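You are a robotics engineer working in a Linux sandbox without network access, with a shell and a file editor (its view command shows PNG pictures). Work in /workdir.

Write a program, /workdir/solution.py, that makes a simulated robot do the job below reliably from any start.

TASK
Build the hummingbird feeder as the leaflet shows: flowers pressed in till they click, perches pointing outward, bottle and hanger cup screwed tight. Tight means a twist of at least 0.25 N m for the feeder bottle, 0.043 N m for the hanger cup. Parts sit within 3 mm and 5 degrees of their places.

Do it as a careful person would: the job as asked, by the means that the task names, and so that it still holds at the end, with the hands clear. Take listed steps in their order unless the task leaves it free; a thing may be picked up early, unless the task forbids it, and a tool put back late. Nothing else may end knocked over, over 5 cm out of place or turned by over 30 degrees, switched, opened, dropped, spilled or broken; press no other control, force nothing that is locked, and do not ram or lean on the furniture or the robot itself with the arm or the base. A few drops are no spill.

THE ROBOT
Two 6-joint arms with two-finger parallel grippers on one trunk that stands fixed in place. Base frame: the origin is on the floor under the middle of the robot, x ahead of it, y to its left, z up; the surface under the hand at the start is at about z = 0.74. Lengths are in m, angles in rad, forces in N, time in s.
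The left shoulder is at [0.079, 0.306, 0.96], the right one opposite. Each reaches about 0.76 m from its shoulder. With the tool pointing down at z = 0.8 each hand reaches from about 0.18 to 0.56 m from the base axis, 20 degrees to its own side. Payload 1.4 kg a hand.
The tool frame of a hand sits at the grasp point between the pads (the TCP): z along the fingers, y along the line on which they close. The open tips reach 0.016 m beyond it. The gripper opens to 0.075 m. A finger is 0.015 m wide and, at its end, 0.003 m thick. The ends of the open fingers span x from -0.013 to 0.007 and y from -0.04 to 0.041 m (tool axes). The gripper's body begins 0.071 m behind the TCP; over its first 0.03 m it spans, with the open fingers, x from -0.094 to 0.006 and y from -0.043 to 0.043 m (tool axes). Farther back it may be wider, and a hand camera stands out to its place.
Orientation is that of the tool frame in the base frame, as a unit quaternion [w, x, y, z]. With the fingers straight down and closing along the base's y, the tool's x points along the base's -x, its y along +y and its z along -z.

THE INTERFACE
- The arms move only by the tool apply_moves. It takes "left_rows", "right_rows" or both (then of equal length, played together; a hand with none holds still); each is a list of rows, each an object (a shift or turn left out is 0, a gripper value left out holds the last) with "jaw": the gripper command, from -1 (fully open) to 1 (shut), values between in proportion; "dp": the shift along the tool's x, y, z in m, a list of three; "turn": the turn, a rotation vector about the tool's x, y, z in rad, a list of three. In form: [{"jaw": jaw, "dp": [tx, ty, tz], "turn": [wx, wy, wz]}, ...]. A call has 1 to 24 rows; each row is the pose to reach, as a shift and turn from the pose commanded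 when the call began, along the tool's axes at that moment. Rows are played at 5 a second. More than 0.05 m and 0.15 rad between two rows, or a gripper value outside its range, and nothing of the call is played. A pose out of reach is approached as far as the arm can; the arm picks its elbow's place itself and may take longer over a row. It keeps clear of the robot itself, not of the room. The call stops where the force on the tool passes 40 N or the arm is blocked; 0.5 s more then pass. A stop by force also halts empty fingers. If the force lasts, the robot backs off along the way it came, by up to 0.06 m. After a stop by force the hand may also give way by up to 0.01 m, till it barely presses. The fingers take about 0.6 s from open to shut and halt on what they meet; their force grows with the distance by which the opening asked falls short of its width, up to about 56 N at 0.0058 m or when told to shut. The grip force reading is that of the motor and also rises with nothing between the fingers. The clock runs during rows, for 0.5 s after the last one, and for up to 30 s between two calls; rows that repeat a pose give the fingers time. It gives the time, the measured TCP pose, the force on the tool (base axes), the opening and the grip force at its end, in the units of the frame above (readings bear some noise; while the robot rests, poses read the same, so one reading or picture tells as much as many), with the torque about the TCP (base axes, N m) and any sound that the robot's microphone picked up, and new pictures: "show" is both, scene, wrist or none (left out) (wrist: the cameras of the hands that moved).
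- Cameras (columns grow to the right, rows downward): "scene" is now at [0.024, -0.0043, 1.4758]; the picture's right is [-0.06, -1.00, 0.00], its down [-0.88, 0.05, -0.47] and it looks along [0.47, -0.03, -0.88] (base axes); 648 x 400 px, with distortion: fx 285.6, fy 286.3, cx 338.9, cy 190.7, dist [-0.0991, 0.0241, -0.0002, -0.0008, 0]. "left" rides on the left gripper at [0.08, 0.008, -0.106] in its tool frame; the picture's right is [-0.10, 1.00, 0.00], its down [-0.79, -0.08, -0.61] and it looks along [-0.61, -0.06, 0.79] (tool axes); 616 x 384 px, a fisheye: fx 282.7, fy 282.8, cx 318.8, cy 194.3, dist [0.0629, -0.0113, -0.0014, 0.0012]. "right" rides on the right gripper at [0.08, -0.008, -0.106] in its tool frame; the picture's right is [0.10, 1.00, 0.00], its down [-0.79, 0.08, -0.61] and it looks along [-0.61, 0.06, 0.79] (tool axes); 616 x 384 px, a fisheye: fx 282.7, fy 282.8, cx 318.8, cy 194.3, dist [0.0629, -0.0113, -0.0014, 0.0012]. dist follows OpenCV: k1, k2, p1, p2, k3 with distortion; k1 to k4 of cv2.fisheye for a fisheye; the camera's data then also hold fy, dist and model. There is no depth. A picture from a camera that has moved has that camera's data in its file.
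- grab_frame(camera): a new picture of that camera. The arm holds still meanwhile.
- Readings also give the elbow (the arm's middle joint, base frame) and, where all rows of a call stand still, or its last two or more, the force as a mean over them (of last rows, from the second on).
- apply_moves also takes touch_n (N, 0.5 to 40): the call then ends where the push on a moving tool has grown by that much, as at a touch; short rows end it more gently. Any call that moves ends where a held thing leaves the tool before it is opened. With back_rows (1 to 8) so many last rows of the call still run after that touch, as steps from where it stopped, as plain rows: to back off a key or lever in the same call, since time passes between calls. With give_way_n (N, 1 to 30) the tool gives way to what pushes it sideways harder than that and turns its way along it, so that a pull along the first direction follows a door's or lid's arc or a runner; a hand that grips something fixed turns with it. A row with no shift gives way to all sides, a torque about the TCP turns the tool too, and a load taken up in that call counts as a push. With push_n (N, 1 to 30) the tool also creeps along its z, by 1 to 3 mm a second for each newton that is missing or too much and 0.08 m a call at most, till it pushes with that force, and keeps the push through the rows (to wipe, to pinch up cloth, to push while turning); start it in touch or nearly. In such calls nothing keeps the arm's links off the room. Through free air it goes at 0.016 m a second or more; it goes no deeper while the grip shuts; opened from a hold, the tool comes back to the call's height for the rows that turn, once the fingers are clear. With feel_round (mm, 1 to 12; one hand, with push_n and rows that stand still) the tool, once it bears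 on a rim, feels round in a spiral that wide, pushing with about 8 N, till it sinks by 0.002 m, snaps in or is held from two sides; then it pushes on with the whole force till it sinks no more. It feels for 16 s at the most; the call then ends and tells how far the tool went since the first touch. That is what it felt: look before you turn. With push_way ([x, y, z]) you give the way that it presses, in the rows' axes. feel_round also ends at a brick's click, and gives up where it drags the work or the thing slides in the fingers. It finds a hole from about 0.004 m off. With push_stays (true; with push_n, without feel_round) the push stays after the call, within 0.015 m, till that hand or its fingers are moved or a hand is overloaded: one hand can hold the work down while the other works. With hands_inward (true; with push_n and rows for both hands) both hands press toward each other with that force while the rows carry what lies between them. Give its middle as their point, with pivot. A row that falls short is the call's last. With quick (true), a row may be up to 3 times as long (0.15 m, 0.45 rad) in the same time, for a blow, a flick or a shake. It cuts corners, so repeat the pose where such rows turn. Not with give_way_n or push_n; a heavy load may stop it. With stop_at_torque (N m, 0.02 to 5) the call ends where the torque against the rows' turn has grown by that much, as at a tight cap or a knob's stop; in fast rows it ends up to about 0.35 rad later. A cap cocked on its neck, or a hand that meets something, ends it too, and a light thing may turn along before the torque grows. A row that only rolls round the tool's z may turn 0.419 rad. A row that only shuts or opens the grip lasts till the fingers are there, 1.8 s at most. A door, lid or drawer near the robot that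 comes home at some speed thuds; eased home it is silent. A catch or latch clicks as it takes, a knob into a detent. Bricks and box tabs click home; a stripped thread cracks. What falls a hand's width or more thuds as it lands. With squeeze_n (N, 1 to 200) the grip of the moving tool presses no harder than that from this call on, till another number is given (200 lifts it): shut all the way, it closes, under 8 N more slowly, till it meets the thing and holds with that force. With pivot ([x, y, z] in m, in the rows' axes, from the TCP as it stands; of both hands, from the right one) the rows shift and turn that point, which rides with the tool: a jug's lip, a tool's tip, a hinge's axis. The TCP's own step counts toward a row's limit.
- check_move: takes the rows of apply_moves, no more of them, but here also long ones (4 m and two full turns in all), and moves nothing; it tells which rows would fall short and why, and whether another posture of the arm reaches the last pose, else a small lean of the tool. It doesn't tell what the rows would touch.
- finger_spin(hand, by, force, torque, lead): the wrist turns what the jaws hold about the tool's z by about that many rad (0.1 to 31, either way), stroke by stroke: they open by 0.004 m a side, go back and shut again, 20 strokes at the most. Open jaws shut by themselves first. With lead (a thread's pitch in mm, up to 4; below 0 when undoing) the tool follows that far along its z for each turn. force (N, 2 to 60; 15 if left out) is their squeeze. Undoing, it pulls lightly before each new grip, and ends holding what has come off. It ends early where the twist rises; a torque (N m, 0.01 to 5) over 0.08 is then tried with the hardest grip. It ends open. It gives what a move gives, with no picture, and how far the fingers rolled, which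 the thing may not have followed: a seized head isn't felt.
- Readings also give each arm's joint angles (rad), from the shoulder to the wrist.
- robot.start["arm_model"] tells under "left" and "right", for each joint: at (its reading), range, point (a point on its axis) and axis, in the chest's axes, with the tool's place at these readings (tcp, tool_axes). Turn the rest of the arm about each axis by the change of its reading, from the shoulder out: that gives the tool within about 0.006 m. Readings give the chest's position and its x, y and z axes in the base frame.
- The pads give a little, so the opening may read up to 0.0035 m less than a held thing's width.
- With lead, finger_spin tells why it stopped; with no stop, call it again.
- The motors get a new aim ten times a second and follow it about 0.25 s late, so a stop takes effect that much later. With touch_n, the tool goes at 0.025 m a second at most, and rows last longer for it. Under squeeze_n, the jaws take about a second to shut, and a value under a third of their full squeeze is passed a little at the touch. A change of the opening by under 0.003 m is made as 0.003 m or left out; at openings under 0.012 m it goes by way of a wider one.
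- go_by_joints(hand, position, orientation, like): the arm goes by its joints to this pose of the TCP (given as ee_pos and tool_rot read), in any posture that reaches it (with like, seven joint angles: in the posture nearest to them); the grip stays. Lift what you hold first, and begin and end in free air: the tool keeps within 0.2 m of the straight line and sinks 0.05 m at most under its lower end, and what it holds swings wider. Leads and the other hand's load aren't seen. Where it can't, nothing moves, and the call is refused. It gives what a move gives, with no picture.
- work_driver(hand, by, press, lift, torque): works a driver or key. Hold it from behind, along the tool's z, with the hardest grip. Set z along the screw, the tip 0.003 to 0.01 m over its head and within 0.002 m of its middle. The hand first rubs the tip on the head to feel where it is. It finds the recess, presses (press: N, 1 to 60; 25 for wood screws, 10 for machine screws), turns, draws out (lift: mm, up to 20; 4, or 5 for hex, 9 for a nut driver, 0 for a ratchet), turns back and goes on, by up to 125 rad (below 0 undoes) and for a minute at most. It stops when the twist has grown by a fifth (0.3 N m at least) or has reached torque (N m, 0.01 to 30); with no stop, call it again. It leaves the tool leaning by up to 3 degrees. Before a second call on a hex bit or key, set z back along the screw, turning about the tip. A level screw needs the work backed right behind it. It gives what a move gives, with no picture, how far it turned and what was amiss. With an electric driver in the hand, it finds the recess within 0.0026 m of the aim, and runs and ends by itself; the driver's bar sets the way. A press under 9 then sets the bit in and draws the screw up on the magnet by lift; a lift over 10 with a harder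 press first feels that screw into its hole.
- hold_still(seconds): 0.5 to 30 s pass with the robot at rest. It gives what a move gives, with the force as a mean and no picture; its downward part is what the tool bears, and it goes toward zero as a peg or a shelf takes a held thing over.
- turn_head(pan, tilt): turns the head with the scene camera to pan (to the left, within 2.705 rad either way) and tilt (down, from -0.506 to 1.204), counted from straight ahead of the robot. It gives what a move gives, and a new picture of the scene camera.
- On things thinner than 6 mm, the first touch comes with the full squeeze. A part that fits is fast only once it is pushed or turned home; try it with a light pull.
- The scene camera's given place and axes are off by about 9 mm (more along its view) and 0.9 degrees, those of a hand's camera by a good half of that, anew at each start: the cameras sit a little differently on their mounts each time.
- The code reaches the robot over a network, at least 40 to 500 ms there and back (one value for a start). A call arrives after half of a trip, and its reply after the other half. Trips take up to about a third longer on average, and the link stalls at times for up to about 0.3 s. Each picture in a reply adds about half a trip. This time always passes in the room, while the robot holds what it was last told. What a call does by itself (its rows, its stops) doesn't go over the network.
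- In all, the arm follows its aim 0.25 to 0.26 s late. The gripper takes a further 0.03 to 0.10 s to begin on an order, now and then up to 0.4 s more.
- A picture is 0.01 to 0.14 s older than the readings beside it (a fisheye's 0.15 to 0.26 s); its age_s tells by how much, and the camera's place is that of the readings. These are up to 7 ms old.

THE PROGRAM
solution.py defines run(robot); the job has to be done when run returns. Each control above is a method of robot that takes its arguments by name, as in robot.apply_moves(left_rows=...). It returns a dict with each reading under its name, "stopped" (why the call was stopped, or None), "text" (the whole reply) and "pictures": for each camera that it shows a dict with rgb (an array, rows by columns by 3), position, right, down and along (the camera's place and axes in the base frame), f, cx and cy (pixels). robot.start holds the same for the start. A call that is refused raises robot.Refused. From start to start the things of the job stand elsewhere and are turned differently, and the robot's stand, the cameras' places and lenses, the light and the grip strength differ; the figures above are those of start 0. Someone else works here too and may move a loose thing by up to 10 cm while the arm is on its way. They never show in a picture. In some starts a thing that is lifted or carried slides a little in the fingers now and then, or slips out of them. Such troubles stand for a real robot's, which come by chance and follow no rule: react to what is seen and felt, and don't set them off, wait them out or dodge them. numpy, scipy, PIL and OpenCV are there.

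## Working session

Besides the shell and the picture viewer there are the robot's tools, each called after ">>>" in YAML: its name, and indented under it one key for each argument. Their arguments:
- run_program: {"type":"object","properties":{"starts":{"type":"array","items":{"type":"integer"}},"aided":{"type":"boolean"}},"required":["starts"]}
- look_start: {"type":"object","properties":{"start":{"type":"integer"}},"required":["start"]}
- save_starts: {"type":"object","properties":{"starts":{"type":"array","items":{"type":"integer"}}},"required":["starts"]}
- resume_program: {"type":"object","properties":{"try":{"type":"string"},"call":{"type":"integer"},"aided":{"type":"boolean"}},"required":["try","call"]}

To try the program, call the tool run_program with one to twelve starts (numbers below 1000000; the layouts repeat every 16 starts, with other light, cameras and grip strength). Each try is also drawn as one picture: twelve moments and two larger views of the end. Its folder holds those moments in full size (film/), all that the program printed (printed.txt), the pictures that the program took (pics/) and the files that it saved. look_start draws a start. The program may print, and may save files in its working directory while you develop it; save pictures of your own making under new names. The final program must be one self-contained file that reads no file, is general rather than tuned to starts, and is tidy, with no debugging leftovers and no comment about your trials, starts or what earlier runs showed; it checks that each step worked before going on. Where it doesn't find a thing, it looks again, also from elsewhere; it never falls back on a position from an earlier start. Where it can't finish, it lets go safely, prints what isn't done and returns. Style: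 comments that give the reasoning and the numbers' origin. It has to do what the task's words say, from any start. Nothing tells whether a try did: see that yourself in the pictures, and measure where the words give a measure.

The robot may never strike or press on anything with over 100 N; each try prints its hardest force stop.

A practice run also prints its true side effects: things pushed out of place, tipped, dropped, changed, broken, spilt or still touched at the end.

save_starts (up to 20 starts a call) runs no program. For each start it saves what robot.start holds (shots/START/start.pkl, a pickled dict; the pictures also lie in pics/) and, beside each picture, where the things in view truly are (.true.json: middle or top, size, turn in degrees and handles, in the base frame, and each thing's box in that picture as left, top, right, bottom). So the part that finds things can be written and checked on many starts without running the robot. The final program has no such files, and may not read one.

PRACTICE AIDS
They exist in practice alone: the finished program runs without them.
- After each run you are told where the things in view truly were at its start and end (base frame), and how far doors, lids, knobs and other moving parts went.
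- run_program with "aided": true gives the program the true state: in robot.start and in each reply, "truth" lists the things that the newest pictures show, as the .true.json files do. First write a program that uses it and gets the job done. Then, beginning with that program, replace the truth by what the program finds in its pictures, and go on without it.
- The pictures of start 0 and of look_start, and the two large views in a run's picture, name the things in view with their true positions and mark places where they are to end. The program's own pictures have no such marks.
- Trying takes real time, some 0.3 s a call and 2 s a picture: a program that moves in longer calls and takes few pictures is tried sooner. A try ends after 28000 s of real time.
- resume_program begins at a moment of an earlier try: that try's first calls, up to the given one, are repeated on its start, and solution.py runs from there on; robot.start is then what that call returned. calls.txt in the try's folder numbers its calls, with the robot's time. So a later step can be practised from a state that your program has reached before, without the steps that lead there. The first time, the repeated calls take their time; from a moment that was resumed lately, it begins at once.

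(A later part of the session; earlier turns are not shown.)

```bash
cd /workdir/dev; cat src/75_finder.py src/80_plans.py
```

```text
# ---------------------------------------------------------------- finding the things

class Finder(Motion):
    """Calibration, and the search for things: coarsely from the head, then closely from the hands."""

    def overview(self):
        self.park(*self.arms)
        picture = self.robot.grab_frame(camera="scene")["pictures"]["scene"]
        return View(picture, self.head, colour_cast(picture["rgb"]))

    def overviews(self):
        """Ever more views of the table, for as long as something is missing."""
        yield self.overview()
        for y in (-0.1, -0.3, -0.5, 0.1, 0.3):
            for x in (self.edge + 0.06, self.edge + 0.22):
                point = np.array([x, y, TABLE])
                try:
                    yield self.look(self.nearer(point), point, distance=0.27, height=0.09)
                except Failed:
                    pass

    def nearer(self, point):
        """The arm on that side; the other one makes room."""
        arm = self.left if point[1] > 0 else self.right
        self.make_room(arm, point)
        return arm

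    def map_table(self, view):
        """Where the leaflets stand (they are far less red than wood), and where the table begins."""
        xs = np.arange(0.14, 0.95, 0.004)
        a = chroma(view.from_above(xs, WALL_YS, TABLE))[0] - view.cast[0]
        paper = np.cumsum((a < 0.1) & (a > -0.2) & (xs[:, None] > 0.4), 0)
        span = 20
        step = paper[2 * span:] - 2 * paper[span:-span] + paper[:-2 * span]
        step[np.cumsum(np.cumsum(step > 0.6 * span, 0) > 0, 0) > span] = 0  # the nearest step counts
        feet = np.where(step.max(0) > 0.6 * span, xs[span:-span][step.argmax(0)], 9.0)
        self.wall = ndimage.minimum_filter1d(ndimage.median_filter(feet, 3), 3)
        # The floor can have the table's colour, so the edge is counted from the leaflets, which stand 0.335 m behind it.
        self.edge = min(np.median(self.wall[abs(WALL_YS) < 0.35]), 0.75) - 0.335

    def calibrate(self):
        """Both hands look at the basin from many sides, which shows the errors of their joints and cameras."""
        for view in self.overviews():
            if view.camera is self.head:
                self.map_table(view)
                overview = view
            self.basin.stand(shift(0.45), 0.2)
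            if self.observe(view, self.basin, ANYWHERE):
                break
        else:
            raise Failed("the basin is nowhere to be seen")
        for arm in self.arms:
            ways, found, fingers = [], 0, 0
            self.park(self.other(arm))
            while (found < 5 or fingers < 3) and len(ways) < 11:
                arm.jaw = 0.02 if len(ways) % 3 == 1 and fingers < 3 else FULL_OPENING
                view = self.look(arm, self.basin.middle(), ways, 0.2, 0.09 if found < 2 else 0.07)
                ways.append(unit(self.basin.middle() - view.pose[:3, 3]))
                if fingers < 3:
                    fingers += self.see_fingers(arm, view)
                found += self.observe(view, self.basin)
            if found < 3 or not fingers:
                raise Failed(f"the {arm.side} camera does not make out the basin and its own fingers")
        overview.pose = self.head.pose()
        self.map_table(overview)
        self.wary = 0.008

    def patches(self, view, kind):
        """Places where a view shows a kind's colour that no known thing explains, strongest first."""
        xs, ys = np.arange(self.edge - 0.05, 0.8, 3 * MM), np.arange(-0.68, 0.5, 3 * MM)
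        board = kind.colour == BOARD
        plane = TABLE + (0.008 if board else min(kind.shape.radius / 2, 0.02))
        like = likeness(kind.colour, view.from_above(xs, ys, plane), view.cast)
        if board:
            like = like - ndimage.gaussian_filter(like, 25)
        like = like * (xs[:, None] < np.interp(ys, WALL_YS, self.wall) - 0.008)
        for thing in self.things:
            if thing.known and (thing.kind.colour != BOARD or board):
                covered = stamp(view.onto_plane(apply(thing.pose(), thing.shape.skin(3 * MM)[0]), plane), xs, ys)
                like = like * (1 - cv2.dilate(covered, np.ones((5, 5), np.uint8)))
        blur = min(kind.shape.radius / 2, 0.025) / (3 * MM)
        like = ndimage.gaussian_filter(like, blur)
        i, j = np.nonzero((like == ndimage.maximum_filter(like, int(3 * blur))) & (like > 0.07))
        return np.c_[xs[i], ys[j], np.full(len(i), plane)][np.argsort(-like[i, j])]

    def inspect(self, place, things):
        """Close views of a place, and which of the things they show."""
        arm, kind = self.nearer(place), things[0].kind
        views, ways = [], []
        for _ in range(3):
            views.append(self.look(arm, place, ways, 0.27 if kind.colour == BOARD else 0.17, 0.07))
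            ways.append(unit(place - views[-1].pose[:3, 3]))
            self.recheck(views[-1], place)
            if len(views) == 1 and kind.colour != BOARD:
                near = [spot for spot in self.patches(views[0], kind) if np.linalg.norm(spot - place) < 0.05]
                if not near:
                    return
                place = min(near, key=lambda spot: np.linalg.norm(spot - place))
            if len(views) > 1 and self.identify(views[-2:], place, things):
                return

    def recheck(self, view, place):
        """Known things next to a place steady the camera's pose."""
        for thing in self.things:
            if thing.known and thing.parent is None and thing.kind.colour != BOARD:
                if np.linalg.norm(thing.middle() - place) < 0.1 + thing.shape.radius:
                    self.observe(view, thing, 0)

    def centred(self, view, place, kind):
        """A board's patch may lie anywhere along it; this gives its middle."""
        if kind.colour != BOARD:
            return place
        points, colours = kind.shape.skin(0.7 * match_cell(kind.shape.radius))
        pose = match_poses([view], points, colours, turn(Z, circle(30, np.pi)), place, 0.08, (0,), 1, self.known_points(()))[0]
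        return np.r_[pose[:2, 3], place[2]]

    def forget_moved(self, view):
        """Loose parts whose colour is gone from their place in the head camera's view count as unknown."""
        if not self.observe(view, self.basin) and not self.observe(view, self.basin, ANYWHERE):
            self.basin.stand(self.basin.pose(), 0.03)
        for thing in self.things[1:]:
            if thing.known and thing.parent is None and thing.kind.colour != BOARD:
                points = apply(inverse(view.pose) @ thing.pose(), thing.shape.skin(3 * MM)[0])
                in_sight = view.onto_plane(apply(view.pose, points), DECK[3])[:, 0].min() > DECK[0]
                if in_sight and likeness(thing.kind.colour, view.sample(view.project(points)[None]), view.cast).mean() < 0.12:
                    thing.known = False

    def search(self, things):
        """Check the head camera's view for changes, and find those of the things whose place is not known."""
        for view in self.overviews():
            if view.camera is self.head:
                self.forget_moved(view)
            for colour in (RED, COPPER, YELLOW, GREEN, BOARD):
                tried = []
                while len(tried) < 6:
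                    missing = [thing for thing in things if not thing.known and thing.kind.colour == colour]
                    places = [place for place in (self.patches(view, missing[0].kind) if missing else ())
                              if all(np.linalg.norm(place - old) > 0.6 * missing[0].shape.radius for old in tried)]
                    if not places:
                        break
                    tried.append(places[0])
                    try:
                        self.inspect(self.centred(view, places[0], missing[0].kind), missing)
                    except Failed:
                        pass
            if all(thing.known or thing.kind.colour == BOARD for thing in things):
                return


# ---------------------------------------------------------------- choosing grips

BACK = 0.035  # the fingers come to a grip, and leave it, straight along themselves from this far
LIFT = 0.03
LEAST = 1.2 * MM  # the tightest clearance that is planned for fingers
# In a tight spot grips are varied: less deep, nearer to an edge of the pads, leaning between their 15 degree steps.
TWEAKS = combos(shift(z=[0, -2 * MM]), shift([0, -4 * MM, 4 * MM]), turn(Y, np.array([0, 5, -5]) * DEG))
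# What is tried in turn, with the clearance asked; at the last a finger may brush a neighbour.
TIERS = ((TWEAKS[:1], 3 * MM), (TWEAKS, LEAST), (TWEAKS, -2.5 * MM))
HANDOVER = 2.5  # its cost, against those of tight or awkward grips
# The giver's hand poses that are tried for a hand-over: in front of the robot, a little above the table.
MEETINGS = combos(shift([0.33, 0.41]), shift(y=[-0.1, 0, 0.1]), shift(z=TABLE + np.array([0.09, 0.15])), all_turns(70, 10))


Pick = namedtuple("Pick", "cost thing arm index grip width opening")


def awkwardness(postures, clearance, least=LEAST):
    """A cost for tight spots and for postures near the arm's limits; infinite where it does not go at all."""
    free = leeway(postures).min(-1)
    return np.where((free > 0.06) & (clearance > least), 2 * ramp(free, 0.35, 0.06) + np.maximum(6 - clearance / MM, 0) ** 2 / 8, np.inf)


def along(poses, distances):
    return poses[..., None, :, :] @ shift(z=-np.asarray(distances))


def lift_off(thing):
    """Up, and near the robot also forward, because its deck overhangs the table."""
    return shift(0.025 * ramp(thing.middle()[0] - DECK[0], 0.09, 0.04), 0, LIFT)


class Planner(Finder):
    """Which hand takes a part, and how, so that it can be mounted; by way of the other hand if need be."""

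    def hand_clearance(self, arm, postures, openings, without):
        """The least clearance over each row of postures (n, m, 6), with each row's opening."""
        least = np.full(len(postures), -1.0)
        for opening in np.unique(openings):
            rows = np.flatnonzero((openings == opening) & (leeway(postures).min(-1) > 0.06))
            for some in np.array_split(rows, len(rows) // 100 + 1):
                centres, radii = arm_spheres(arm.joints.frames(postures[some]), opening)
                least[some] = np.minimum(self.clearance(centres, radii, without, 6 * MM), from_refusal(arm, postures[some], opening)).min(-1)
        return least

    def picks(self, arm, thing, tweaks, least):
        """All ways to take a thing where it lies: the best variant of each grip, wide open or barely."""
        grips = thing.kind.grips
        index = np.flatnonzero(leeway(arm.solve(thing.pose() @ grips.poses)) > -0.1)
        varied, widths = combos(grips.poses[index], tweaks), np.repeat(grips.widths[index], len(tweaks))
        poses = thing.pose() @ varied
        postures = arm.solve(np.concatenate([along(poses, [0, 0.012, BACK]), (lift_off(thing) @ poses)[:, None]], 1))
        openings = np.minimum(widths + [[16 * MM], [9 * MM]], FULL_OPENING)
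        costs = np.array([awkwardness(postures, self.hand_clearance(arm, postures, some, [thing]), least) for some in openings])
        for row, k in zip(*np.nonzero(np.isfinite(costs))):
            gap = grips.gap(thing.shape, along(varied[k], [0, 0.01, 0.02]), openings[row, k]).min()
            costs[row, k] += 0.6 * row + ramp(gap, 4 * MM, 0) + 1.5 * (1 + poses[k, 2, 2]) if gap > 0 else np.inf
        costs = costs.reshape(2, len(index), len(tweaks)) + 0.15 * np.linalg.norm(to_twist(tweaks) / spread(MM, 0.05), axis=1)
        if thing.kind.screwed:
            costs[:, grips.mounts[index], 1:] = np.inf
        extra, out = grips.costs + thing.trouble(arm), []
        for n in np.flatnonzero(np.isfinite(costs).any((0, 2))):
            row, tweak = np.unravel_index(costs[:, n].argmin(), (2, len(tweaks)))
            k = n * len(tweaks) + tweak
            out.append(Pick(costs[row, n, tweak] + extra[index[n]], thing, arm, index[n], varied[k], widths[k], openings[row, k]))
        return out

    def all_picks(self, things):
        """The picks of the first tier that has any that have not failed yet, cheapest first."""
        for tier in TIERS:
            picks = sorted((pick for thing in things for arm in self.arms for pick in self.picks(arm, thing, *tier)), key=lambda pick: pick.cost)
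            if any(pick.thing.trouble(pick.arm)[pick.index] < 4 for pick in picks):
                break
        return picks

    def puts(self, arm, thing, grips, widths, seats):
        """For each grip: what it costs to mount the thing with it, and the best of the seats (basin's frame)."""
        poses = (self.basin.pose() @ seats)[None] @ grips[:, None]
        flat = poses.reshape(-1, 4, 4)
        postures = arm.solve(np.concatenate([along(flat, [0, 0.015, BACK]), (shift(z=LIFT) @ flat)[:, None]], 1))
        openings = np.repeat(widths, len(seats)) + 7 * MM
        costs = awkwardness(postures, self.hand_clearance(arm, postures, openings, [thing])) + 5 * (1 + flat[:, 2, 2])
        # A camera that is nearly level with the part sees neither the seat nor, behind the collar, the part.
        costs += 8 * ramp(unit((flat @ arm.camera.value)[:, :3, 3] - flat[:, :3, 3])[:, 2], 0.5, 0.1)
        costs = costs.reshape(len(grips), len(seats))
        if thing.kind.screwed:  # the seats run counterclockwise; the hand needs room to turn the other way
            blocked = np.isinf(costs)
            costs += 0.5 * blocked.sum(1, keepdims=True) + 2 * sum(np.roll(blocked, k, 1).astype(int) for k in (1, 2, 3))
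        return costs.min(1), seats[costs.argmin(1)]

    def meetings(self, giver):
        postures = giver.solve(MEETINGS)
        good = leeway(postures) > 0.2
        centres, radii = arm_spheres(giver.joints.frames(postures[good]), 0.04)
        good[good] = np.minimum(self.clearance(centres, radii), from_refusal(giver, postures[good], 0.04)) > 0.9 * ROOM
        return MEETINGS[good], postures[good]

    def meeting(self, giver, thing, grip, other_grip, choices):
        """The cost of a hand-over between two grips, and the giver's posture for it."""
        taker, (poses, postures) = self.other(giver), choices
        parts = poses @ inverse(grip)
        takes = taker.solve(along(parts @ other_grip, [0, BACK]))
        backs = giver.solve(poses @ shift(z=-BACK))
        # Low, and not over the basin, in case the part should drop.
        costs = (awkwardness(np.concatenate([takes, postures[:, None], backs[:, None]], 1), ROOM) + (parts[:, 2, 3] - TABLE) / 0.12
                 + ramp(np.linalg.norm(parts[:, :2, 3] - self.basin.pose()[:2, 3], axis=1), 0.14, 0.08)
                 + 2 * ramp(parts[:, 0, 3] - self.edge, 0.08, 0))
        for k in np.argsort(costs)[:12]:
            if np.isinf(costs[k]):
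                break
            centres, radii = arm_spheres(taker.joints.frames(takes[k]), FULL_OPENING)
            own_centres, own_radii = arm_spheres(giver.joints.frames(postures[k]), 0.04)
            links = len(LINK_SPHERES)
            apart = min(gaps(centres[:, -links:], radii[-links:], own_centres, own_radii).min(),
                        gaps(centres, radii, own_centres[-links:], own_radii[-links:]).min())
            points = apply(parts[k], thing.shape.skin(8 * MM)[0])
            if min(apart, self.clearance(centres, radii, [thing]).min(), self.clearance(points, 0.005, [thing]),
                   from_refusal(taker, takes[k], FULL_OPENING).min()) > 0.9 * ROOM:
                return costs[k], postures[k]
        return np.inf, None

    @staticmethod
    def share(grip, width, other_grips, other_widths):
        """The gap between two hands on one part, as the second comes open and the first leaves open."""
        out = []
        for other, other_width in zip(inverse(grip) @ other_grips, other_widths):
            least = -1.0
            if other[2, 2] < 0.55:  # nearer to parallel than this, the grippers' bodies always meet
                least = 1.0
                for first, second, pose in ((width, other_width + 11 * MM, other), (other_width, width + 8 * MM, inverse(other))):
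                    still, moving = hand_spheres(first), hand_spheres(second)
                    if least > 0:
                        least = min(least, gaps(apply(along(pose, [0, 0.01, 0.022]), moving[:, :3]), moving[:, 3], still[:, :3], still[:, 3]).min())
            out.append(least)
        return np.array(out)

    def onward(self, giver, thing, grip, width, goals, depth):
        """The cheapest way on from a grip by hand-overs: its cost, the taker's grip and the giver's posture.

        goals: for each arm, what it costs to mount the thing with each grip.
        """
        taker, grips = self.other(giver), thing.kind.grips
        costs = goals[taker].copy() if depth == 1 else grips.costs.copy()
        usable = np.flatnonzero(np.isfinite(costs))
        between = self.share(grip, width, grips.poses[usable], grips.widths[usable])
        costs[usable] += np.where(between > 1.5 * MM, 3 * ramp(between, 7 * MM, 1.5 * MM), np.inf)
        best = np.inf, None, None
        for k in np.argsort(costs)[:8 if depth == 1 else 25]:
            if costs[k] + HANDOVER * depth >= best[0]:
                break
            cost, posture = self.meeting(giver, thing, grip, grips.poses[k], self.choices[giver])
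            if depth > 1 and np.isfinite(cost):
                cost += self.onward(taker, thing, grips.poses[k], grips.widths[k], goals, depth - 1)[0]
            best = min(best, (costs[k] + cost + HANDOVER, k, posture), key=lambda way: way[0])
        return best

    def goals(self, thing, seats):
        """What it costs each arm to mount a thing with each of its grips."""
        grips, costs = thing.kind.grips, {}
        self.choices = {arm: self.meetings(arm) for arm in self.arms}
        for arm in self.arms:
            costs[arm] = np.full(len(grips.poses), np.inf)
            costs[arm][grips.mounts] = self.puts(arm, thing, grips.poses[grips.mounts], grips.widths[grips.mounts], seats)[0]
        self.mounter = min(self.arms, key=lambda arm: costs[arm].min())
        return costs

    def plan(self, things, goals):
        """The pick that leads to mounting one of the things most easily.

        Failing that, any pick: the part is then laid down again, nearer to the hand that can mount it.
        """
        floor, picks = min(costs.min() for costs in goals.values()), self.all_picks(things)
        if np.isinf(floor) or not picks:
            return None
        least, best = min(((pick.cost + goals[pick.arm][pick.index], pick) for pick in picks), key=lambda way: way[0])
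        for depth, count in ((1, 60), (2, 6)):
            fitting = [pick for pick in picks if np.isfinite(goals[self.other(pick.arm) if depth == 1 else pick.arm]).any()]
            for pick in fitting[:count] if depth == 1 or np.isinf(least) else ():
                if pick.cost + HANDOVER * depth + floor + 1 < least:
                    cost = pick.cost + self.onward(pick.arm, pick.thing, pick.grip, pick.width, goals, depth)[0]
                    least, best = min((least, best), (cost, pick), key=lambda way: way[0])
        return best
```

```bash
cd /workdir/dev; cat src/85_handling.py src/87_sliding.py src/88_screwing.py
```

```text
# ---------------------------------------------------------------- taking, handing over, inserting

FOR_GRIP = spread((1.2 * MM, 0.8 * MM, 1.2 * MM), 0.04)  # allowed misses, along and about the tool's axes
FOR_FIT = spread((0.6 * MM, 0.6 * MM, 1.5 * MM), (0.02, 0.02, 0.012))  # and a part's, over its hole
COAXING = 4  # N: enough for a chamfer to take hold, too little to tilt a part in the fingers


class Hole:
    """Where a hole's mouth truly is, from where it is seen, as weighted guesses.

    One camera is least sure of the depth along its line of sight.  So the height at which a part
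    meets the rim also tells to which side the hole lies.
    """
    CATCH = 1.5 * MM  # the chamfers draw a part in from this far

    def __init__(self, chance, sight):
        self.places = chance.standard_t(5, (600, 3)) * [1.1 * MM, 1.1 * MM, 0.7 * MM] + chance.normal(0, 2 * MM, (600, 1)) * sight
        self.odds, self.guess = np.ones(len(self.places)), np.zeros(2)

    def missed(self, touch):
        flat = self.places[:, :2]
        self.odds *= 0.15 + ramp(np.linalg.norm(flat - touch[:2], axis=1), 0.6 * self.CATCH, 1.4 * self.CATCH)
        self.odds *= 0.3 + np.exp(-((self.places[:, 2] - touch[2]) / (1.7 * MM)) ** 2)
        self.guess = flat[((np.linalg.norm(flat[:, None] - flat, axis=2) < self.CATCH) @ self.odds).argmax()]


class Handling(Planner):
    def sight(self, arm, *things):
        """A new view from the arm where it stands, which has to show these things."""
        view = arm.view()
        for thing in things:
            if not self.observe(view, thing):
                raise Failed(f"the {arm.side} camera does not find the {thing.kind.name}")

    def reach_for(self, arm, thing, grip, opening):
        """Bring the open fingers round a thing, looking at it on the way."""
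        planned = thing.pose() @ grip
        arm.set_jaw(opening)
        before, there = arm.solve(along(planned, [BACK, -0.003]))
        self.go(arm, before, [there])
        for back in (0.018, 0):
            self.sight(arm, thing)
            target = thing.pose() @ grip
            leave = 1 if thing.parent is None and thing.kind is not BOTTLE else 2  # loose parts lie in tight spots
            if np.linalg.norm(target[:3, 3] - planned[:3, 3]) > leave * 6 * MM or angle_between(target, planned) > leave * 0.12:
                raise Changed(f"the {thing.kind.name} is not where it was")
            arm.glide(target @ shift(z=-back))
            arm.settle(np.eye(4), target @ shift(z=-back), FOR_GRIP, 2 if back else 5)
        if np.linalg.norm(arm.pose()[:3, 3] - target[:3, 3]) > 4 * MM:
            raise Failed(f"the {arm.side} hand does not get to the {thing.kind.name}")

    def move_clear(self, arm, ways):
        """The first that the arm can do of these moves (back along the fingers, upward)."""
        for back, up in ways:
            pose = shift(z=up) @ arm.pose() @ shift(z=-back)
            if leeway(arm.line_to(pose, 4)).min() > 0:
                return arm.glide(pose, 0.005)

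    def back_off(self, arm):
        self.move_clear(arm, ((BACK, 0), (BACK / 2, LIFT / 2), (0, LIFT), (BACK / 3, 0)))

    def close_on(self, arm, thing, width):
        arm.relax()
        arm.set_jaw(0, squeeze_n=thing.kind.squeeze)
        arm.span = width
        if not arm.gripping() or arm.width > 1.1 * width + 1.5 * MM:  # over its corners a part is up to a tenth wider
            raise Failed(f"the {arm.side} fingers have not closed on the {thing.kind.name}")

    def hold(self, arm, thing, grip):
        thing.put(arm.hand, thing.pose(), spread((1 * MM, 2 * MM, 1 * MM), 0.08), SLACK_HELD)
        arm.held, arm.grip = thing, grip

    def open_up(self, arm):
        """Open a little; first the springs are unwound, or the hand would jump."""
        arm.relax()
        arm.set_jaw(max(arm.span, arm.width) + 8 * MM)
        arm.held = None

    def grasp(self, pick):
        """Close a hand on a thing.  A pick that fails is remembered, so that others are tried first."""
        try:
            self.make_room(pick.arm, pick.thing.middle())
            self.reach_for(pick.arm, pick.thing, pick.grip, pick.opening)
            self.close_on(pick.arm, pick.thing, pick.width)
        except Failed as mishap:
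            if not isinstance(mishap, Changed):
                pick.thing.failed.append(pick)
            raise

    def take(self, pick):
        self.grasp(pick)
        self.hold(pick.arm, pick.thing, pick.index)
        pick.arm.glide(lift_off(pick.thing) @ pick.arm.pose(), 0.005)
        self.observe(pick.arm.view(), pick.thing)

    def hand_over(self, giver, k, posture):
        thing, taker = giver.held, self.other(giver)
        grips = thing.kind.grips
        self.park(taker)
        self.go(giver, posture)
        self.observe(giver.view(), thing)
        self.reach_for(taker, thing, grips.poses[k], grips.widths[k] + 11 * MM)
        self.close_on(taker, thing, grips.widths[k])
        self.hold(taker, thing, k)
        self.open_up(giver)
        self.back_off(giver)
        self.observe(taker.view(), thing)

    def bring(self, thing, seats):
        """Hand a held part over until a hand can mount it; gives that arm and the seat."""
        goals = self.goals(thing, seats)
        for _ in range(4):
            arm = self.left if self.left.held is thing else self.right
            grip, cost, seat = inverse(thing.value), np.inf, None
            if thing.kind.grips.mounts[arm.grip]:
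                (cost,), (seat,) = self.puts(arm, thing, grip[None], np.array([arm.span]), seats)
            for depth in (1, 2):
                other_cost, k, posture = self.onward(arm, thing, grip, arm.span, goals, depth)
                if np.isfinite(min(cost, other_cost)):
                    break
            else:
                break
            if cost < other_cost + 1:
                return arm, seat
            self.hand_over(arm, k, posture)
        raise Failed(f"no hand can mount the {thing.kind.name} as it is held")

    def lay_down(self, arm):
        """Put the held part on a free spot of the table, as low-lying as the grip allows."""
        thing = arm.held
        spots = combos(shift(self.edge + np.array([0.08, 0.14, 0.2])), shift(y=np.arange(-0.42, 0.43, 0.06)))
        spots = spots[self.clearance(spots[:, None, :3, 3] + [0, 0, TABLE + 0.02], thing.shape.radius, table=False) > 0.9 * ROOM]
        turns = combos(turn(Z, circle(8)), turn(Y, np.array([0, -30, 30, -60]) * DEG), turn(X, np.array([0, -30, 30]) * DEG), DOWN, thing.value)
        points = apply(turns, thing.shape.skin(8 * MM)[0])
        middles, heights = points.mean(1), points[..., 2].min(1)
        parts = combos(spots, shift(-middles[:, 0], -middles[:, 1], TABLE + 2 * MM - heights) @ turns)
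        hands = parts @ inverse(thing.value)
        postures = arm.solve(np.concatenate([along(hands, [0, BACK]), (shift(z=LIFT) @ hands)[:, None]], 1))
        costs = (awkwardness(postures, ROOM) + np.tile(middles[:, 2] - heights, len(spots)) / 0.004 + hands[:, 2, 2]
                 + np.linalg.norm(hands[:, :3, 3] - [0.36, -0.2 * self.mounter.sign, TABLE], axis=1) / 0.1
                 + self.chance.uniform(0, 0.5, len(hands)))
        self.park(self.other(arm))
        clear = (k for k in np.argsort(costs)[:min(600, np.isfinite(costs).sum())]
                 if self.hand_clearance(arm, postures[k][None], np.array([arm.span + 8 * MM]), [thing])[0] > 3 * MM)
        for k in islice(clear, 12):
            corners = self.route(arm, postures[k, 2])
            if corners:
                arm.travel(corners)
                arm.glide(hands[k], 0.005)
                self.open_up(arm)
                thing.lose()  # it may tumble
                return self.back_off(arm)
        raise Failed(f"there is no room to lay the {thing.kind.name} down")

    def watch(self, arms, thing):
        """Views of a part and the basin from these arms; gives those of the two that were seen.

        Only the first arm, which is near, is trusted to find a small part afresh.
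        """
        views = [(arm.view(), MOVED if arm is arms[0] or thing.kind is BOTTLE else 0) for arm in arms]
        return {one for view, reach in views for one, far in ((self.basin, MOVED), (thing, reach)) if self.observe(view, one, far)}

    def spot(self, arm, point, ways):
        """Post the other arm's camera across these lines of sight, where it can, and add its own to them.

        Gives the arms that see.
        """
        other = self.other(arm)
        try:
            self.post(other, point, ways, 0.2, without=self.family(self.basin))
        except Blocked:
            return [arm]
        ways.append(unit(point - other.camera.pose()[:3, 3]))
        return [arm, other]

    def over(self, thing, seat):
        """Where a part is, in the frame of a seat on the basin."""
        return (inverse(self.basin.pose() @ seat) @ thing.pose())[:3, 3]

    def plunge(self, arm, step, seat):
        """Down through the mouth; where the part stops, a light push lets its chamfer centre it."""
        thing = arm.held
        for height in np.arange(step.mouth - 0.007, step.inside - 0.008, -0.006):
            arm.glide(self.basin.pose() @ seat @ shift(z=height) @ inverse(thing.value), 0.003)
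            if self.over(thing, seat)[2] > max(height + 0.002, step.inside):
                arm.press(thing.middle(), -COAXING * Z)
            if not step.inside < self.over(thing, seat)[2] < height + 0.002:
                return

    def insert(self, arm, step, seat):
        """Get the held part into the mouth of its seat on the basin, trying round the place that the pictures show."""
        thing, planned = arm.held, self.basin.pose()
        mouth = planned @ seat @ shift(z=step.mouth)

        def look(watchers):
            seen = self.watch(watchers, thing)
            if not arm.gripping():
                raise Failed(f"the {thing.kind.name} has slipped out of the fingers")
            if np.linalg.norm(self.basin.pose()[:3, 3] - planned[:3, 3]) > 0.02 or angle_between(self.basin.pose(), planned) > 0.25:
                raise Changed("the basin is not where it was")
            return seen

        self.make_room(arm, self.basin.middle())
        above, pressed = arm.solve(mouth @ shift(z=[0.018, -0.015 - step.mouth]) @ inverse(thing.value))
        self.go(arm, above, [pressed])
        watchers, ways = [arm], [unit(mouth[:3, 3] - arm.camera.pose()[:3, 3])]
        seen = look(watchers)
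        # The bottle and the cup hide their ends from their own hand's camera, and the cover may hide the basin.
        for count in range(3):
            if self.basin not in seen or (thing.kind.screwed and count < 2):
                watchers = self.spot(arm, mouth[:3, 3] + 0.01 * Z, ways)
                seen |= look(watchers)
        if self.basin not in seen:
            raise Failed("neither camera finds the basin")
        hole = Hole(self.chance, ways[0] @ mouth[:3, :3] * (len(watchers) == 1))
        for attempt in range(14):
            if attempt % 5 == 4:
                watchers = self.spot(arm, mouth[:3, 3] + 0.01 * Z, ways)
            aimed = seat @ shift(*hole.guess)
            arm.glide(self.basin.pose() @ aimed @ shift(z=step.mouth + 0.005) @ inverse(thing.value), 0.005)
            look(watchers)
            arm.settle(thing.value, self.basin.pose() @ aimed @ shift(z=step.mouth + 0.003), FOR_FIT, 3)
            self.plunge(arm, step, aimed)
            look(watchers)
            place, down = self.over(thing, seat), arm.pose()
            if "snap" in arm.heard or (place[2] < step.inside and np.hypot(*place[:2]) < 5 * MM):
                return
            hole.missed(place - step.mouth * Z)
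            arm.glide(shift(z=step.mouth + 0.007 - place[2]) @ down, 0.005)
            if thing.kind.screwed and arm.load() > thing.kind.weight + 0.6 * BASIN.weight:  # the thread had caught after all
                return arm.glide(down, 0.003)
        raise Failed(f"the {thing.kind.name} does not go into its seat")


# ---------------------------------------------------------------- sliding the basin

SHOULDERS = np.array([[0.06, 0.3], [0.06, -0.3]])
PERCH_SEATS = turn(Z, THIRDS) @ shift(SOCKET_CIRCLE * MM, 0, 0.0034)
# Where the perches will be, and the fingers that set them.
APRON = apply(PERCH_SEATS, np.array([[33, -21, 25], [33, 0, 25], [33, 21, 25], [0, -20, 25], [0, 20, 25]]) * MM).reshape(-1, 3)


class Sliding(Handling):
    """The basin is slid by one of its sockets to where the hands can work on it."""

    shunned = ()  # its poses at which the work has failed again and again

    def unease(self, poses, reach, apron):
        """A cost for each place of the basin: 1 for each cm by which the nearer arm is farther off than reach."""
        radii = np.sort(np.linalg.norm(poses[:, None, :2, 3] - SHOULDERS, axis=2), 1)
        costs = 100 * np.maximum(radii[:, 0] - reach, 0) + 20 * np.maximum(radii[:, 1] - reach - 0.07, 0)
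        costs += 100 * np.maximum(max(self.edge + 0.08, DECK[0] + 0.175) - poses[:, 0, 3], 0) ** 0.7
        for pose in self.shunned:
            costs += 5 * ramp(np.linalg.norm(poses[:, :3, 3] - pose[:3, 3], axis=1) / 0.06 + angle_between(poses, pose) / 0.8, 1, 0)
        if apron:
            costs += 8 * ramp(self.clearance(apply(poses, APRON), 0.0, self.family(self.basin), 0.03, False), 0.03, 0)
        return costs

    def slide_path(self, target):
        """The basin's poses straight to a target, or None if it would touch something on the way."""
        start = self.basin.pose()
        way, yaw = target[:3, 3] - start[:3, 3], to_twist(inverse(start) @ target)[5]
        shares = eased(int((np.linalg.norm(way) + 0.1 * abs(yaw)) / 0.008) + 3)
        poses = shift(*(shares[:, None] * way).T) @ start @ turn(Z, shares * yaw)
        points = np.vstack([apply(local, shape.skin(8 * MM)[0]) for shape, local in self.members(self.basin)])
        points = points[np.hypot(points[:, 0], points[:, 1]) > 0.052]
        gap = self.clearance(apply(poses[::2], points), 0.0, self.family(self.basin), table=False)
        return poses if gap.min() > min(0.012, gap[0] - 2 * MM) and gap[-1] > 0.012 else None

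    def plan_slide(self, reach, apron):
        """The best slide that is worth its trouble, as the pick and the basin's poses; or None."""
        start, steps = self.basin.pose(), np.arange(-12, 13) * 0.02
        targets = combos(shift(steps[:18]), shift(y=steps), start, turn(Z, np.array([0, -25, 25, -50, 50]) * DEG))
        costs = (self.unease(targets, reach, apron) + np.linalg.norm(targets[:, :3, 3] - start[:3, 3], axis=1) / 0.06
                 + angle_between(targets, start))
        worth = np.flatnonzero(costs < self.unease(start[None], reach, apron)[0] - 1.5)
        picks = self.all_picks([self.basin])[:30] if len(worth) else []
        for index in worth[np.argsort(costs[worth])][:600]:
            poses = self.slide_path(targets[index])
            for pick in picks if poses is not None else ():
                hands = np.concatenate([poses[::3] @ pick.grip, along(poses[-1] @ pick.grip, [0, BACK])])
                if self.hand_clearance(pick.arm, pick.arm.solve(hands)[None], np.array([pick.opening]), self.family(self.basin))[0] > 4 * MM:
                    return pick, poses

    def bring_near(self, reach, apron):
        """Slide the basin, in up to three legs, while that gains anything."""
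        for _ in range(3):
            slide = self.plan_slide(reach, apron)
            if slide is None:
                return
            pick, poses = slide
            arm = pick.arm
            self.park(self.other(arm))
            self.grasp(pick)
            grip = inverse(self.basin.pose()) @ arm.pose()
            try:
                arm.follow(arm.solve_near(poses @ grip))
            finally:
                self.basin.stand(arm.pose() @ inverse(grip), 4 * MM)
            self.open_up(arm)
            self.back_off(arm)
            self.sight(arm, self.basin)
# ---------------------------------------------------------------- screwing

# Nothing but the table's friction holds the basin: it turns along at about 0.025 N m for each N that the hand
# pushes down.  So the push sets the twist, and no thread can be overdone.
RUNNING_PUSH = 7
SEATED = 0.1  # N m over the free-running twist: half of what that push allows, and four times the reading's noise
CHUNK, NUDGE = 22.5 * DEG, 9 * DEG  # the turns between two readings while the part runs down, and once it is seated


class Screwing(Sliding):
    """The hand turns about the thread's true axis, which the robot's own spin would miss by some degrees."""

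    def on_axis(self, headings, height):
        """Hand poses straight over the basin's middle, at a height over its foot."""
        basin = self.basin.pose()
        return basin @ shift(z=height) @ turn(Z, headings - heading(basin)) @ DOWN

    def height_of(self, arm):
        return (inverse(self.basin.pose()) @ arm.pose())[2, 3]

    def sweep(self, arm, height):
        """How far the hand can turn from where it is: clockwise, and back."""
        angles = np.arange(-48, 49) * 5 * DEG
        postures = arm.solve(self.on_axis(heading(arm.pose() @ DOWN) + angles, height))
        good = self.hand_clearance(arm, postures[:, None], np.full(len(angles), FULL_OPENING), self.family(self.basin)) > 5 * MM
        good[48] = True
        breaks = np.cumsum(~good)
        run = angles[good & (breaks == breaks[48])]
        return -run[0], run[-1]

    def swing(self, arm, angle, height):
        """The postures for a turn on the axis, clockwise, at up to 0.13 rad a row."""
        headings = heading(arm.pose() @ DOWN) - angle * eased(int(abs(angle) / 0.09) + 2)
        return arm.solve_near(self.on_axis(headings, height))

    def turn_down(self, arm, angle, push):
        """Turn the gripped part while pushing it down; gives how far the hand has turned."""
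        before, postures = arm.pose(), self.swing(arm, angle, self.height_of(arm))
        aims = arm.leading(postures) + arm.winding(np.vstack([postures, postures[-1:]]), before[:3, 3], -push * Z)
        arm.play(arm.spaced(aims))
        return to_twist(inverse(before) @ arm.pose())[5]

    def regrip(self, arm, thing, step):
        """Open, turn back as far as the arm can, and shut again."""
        thread, width = step.thread, arm.span
        arm.relax()
        arm.set_jaw(width + 20 * MM)
        back = (self.sweep(arm, thread.grip)[1] + 1e-6) // thread.facet * thread.facet
        if back == 0:
            raise Failed(f"the {arm.side} arm has no room to turn the {thing.kind.name}")
        goal = heading(arm.pose() @ DOWN) + back
        arm.follow(self.swing(arm, -back, thread.grip))
        self.observe(arm.view(), self.basin)
        arm.settle(np.eye(4), self.on_axis(goal, thread.grip), FOR_GRIP)
        self.close_on(arm, thing, width)

    def screw(self, arm, thing, step):
        """Run a part down its thread, which has caught as it was set on, and tighten it.

        Tells whether that took about as many turns as the thread has.
        """
        thread, twists, firm, room = step.thread, [0.03] * 5, 0, None
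        while thing.turned < (thread.turns + 1.5) * 2 * np.pi:
            # Past the thread's length the basin must be turning along unfelt, on a slick spot.
            push = thread.pushes[firm - 1] if firm else RUNNING_PUSH * (1 + ramp(thing.turned / (2 * np.pi) - thread.turns, 0.1, 0.4))
            if room is None:
                room = self.sweep(arm, self.height_of(arm))[0]
                arm.press(arm.pose()[:3, 3], -push * Z)
            if room < NUDGE:
                self.regrip(arm, thing, step)
                room = None
                continue
            angle = min(room, NUDGE if firm else CHUNK)
            if firm:
                arm.set_jaw(0, squeeze_n=thread.squeeze)
                arm.press(arm.pose()[:3, 3], -push * Z)
            turned, room = self.turn_down(arm, angle, push), room - angle
            if not arm.gripping():
                raise Failed(f"the {thing.kind.name} has slipped out of the fingers")
            rise = arm.twist - np.median(twists)
            if firm and rise > thread.twist:
                thing.loosen(spread((0, 0, thread.pitch * thread.turns / 3), 0))
                return thing.turned > 0.75 * thread.turns * 2 * np.pi
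            firm = firm + 1 if rise > SEATED else 0
            if firm > len(thread.pushes):
                break
            if not firm:
                twists.append(arm.twist)
                thing.turned += turned
                height = thread.pitch * max(thread.turns - thing.turned / (2 * np.pi), 0)
                pose = self.basin.pose() @ step.seats[0] @ shift(z=height) @ turn(Z, heading(thing.value) - turned)
                thing.put(self.basin, pose, step.play, SLACK_MOUNTED)
        raise Failed(f"the {thing.kind.name} does not get tight")
```

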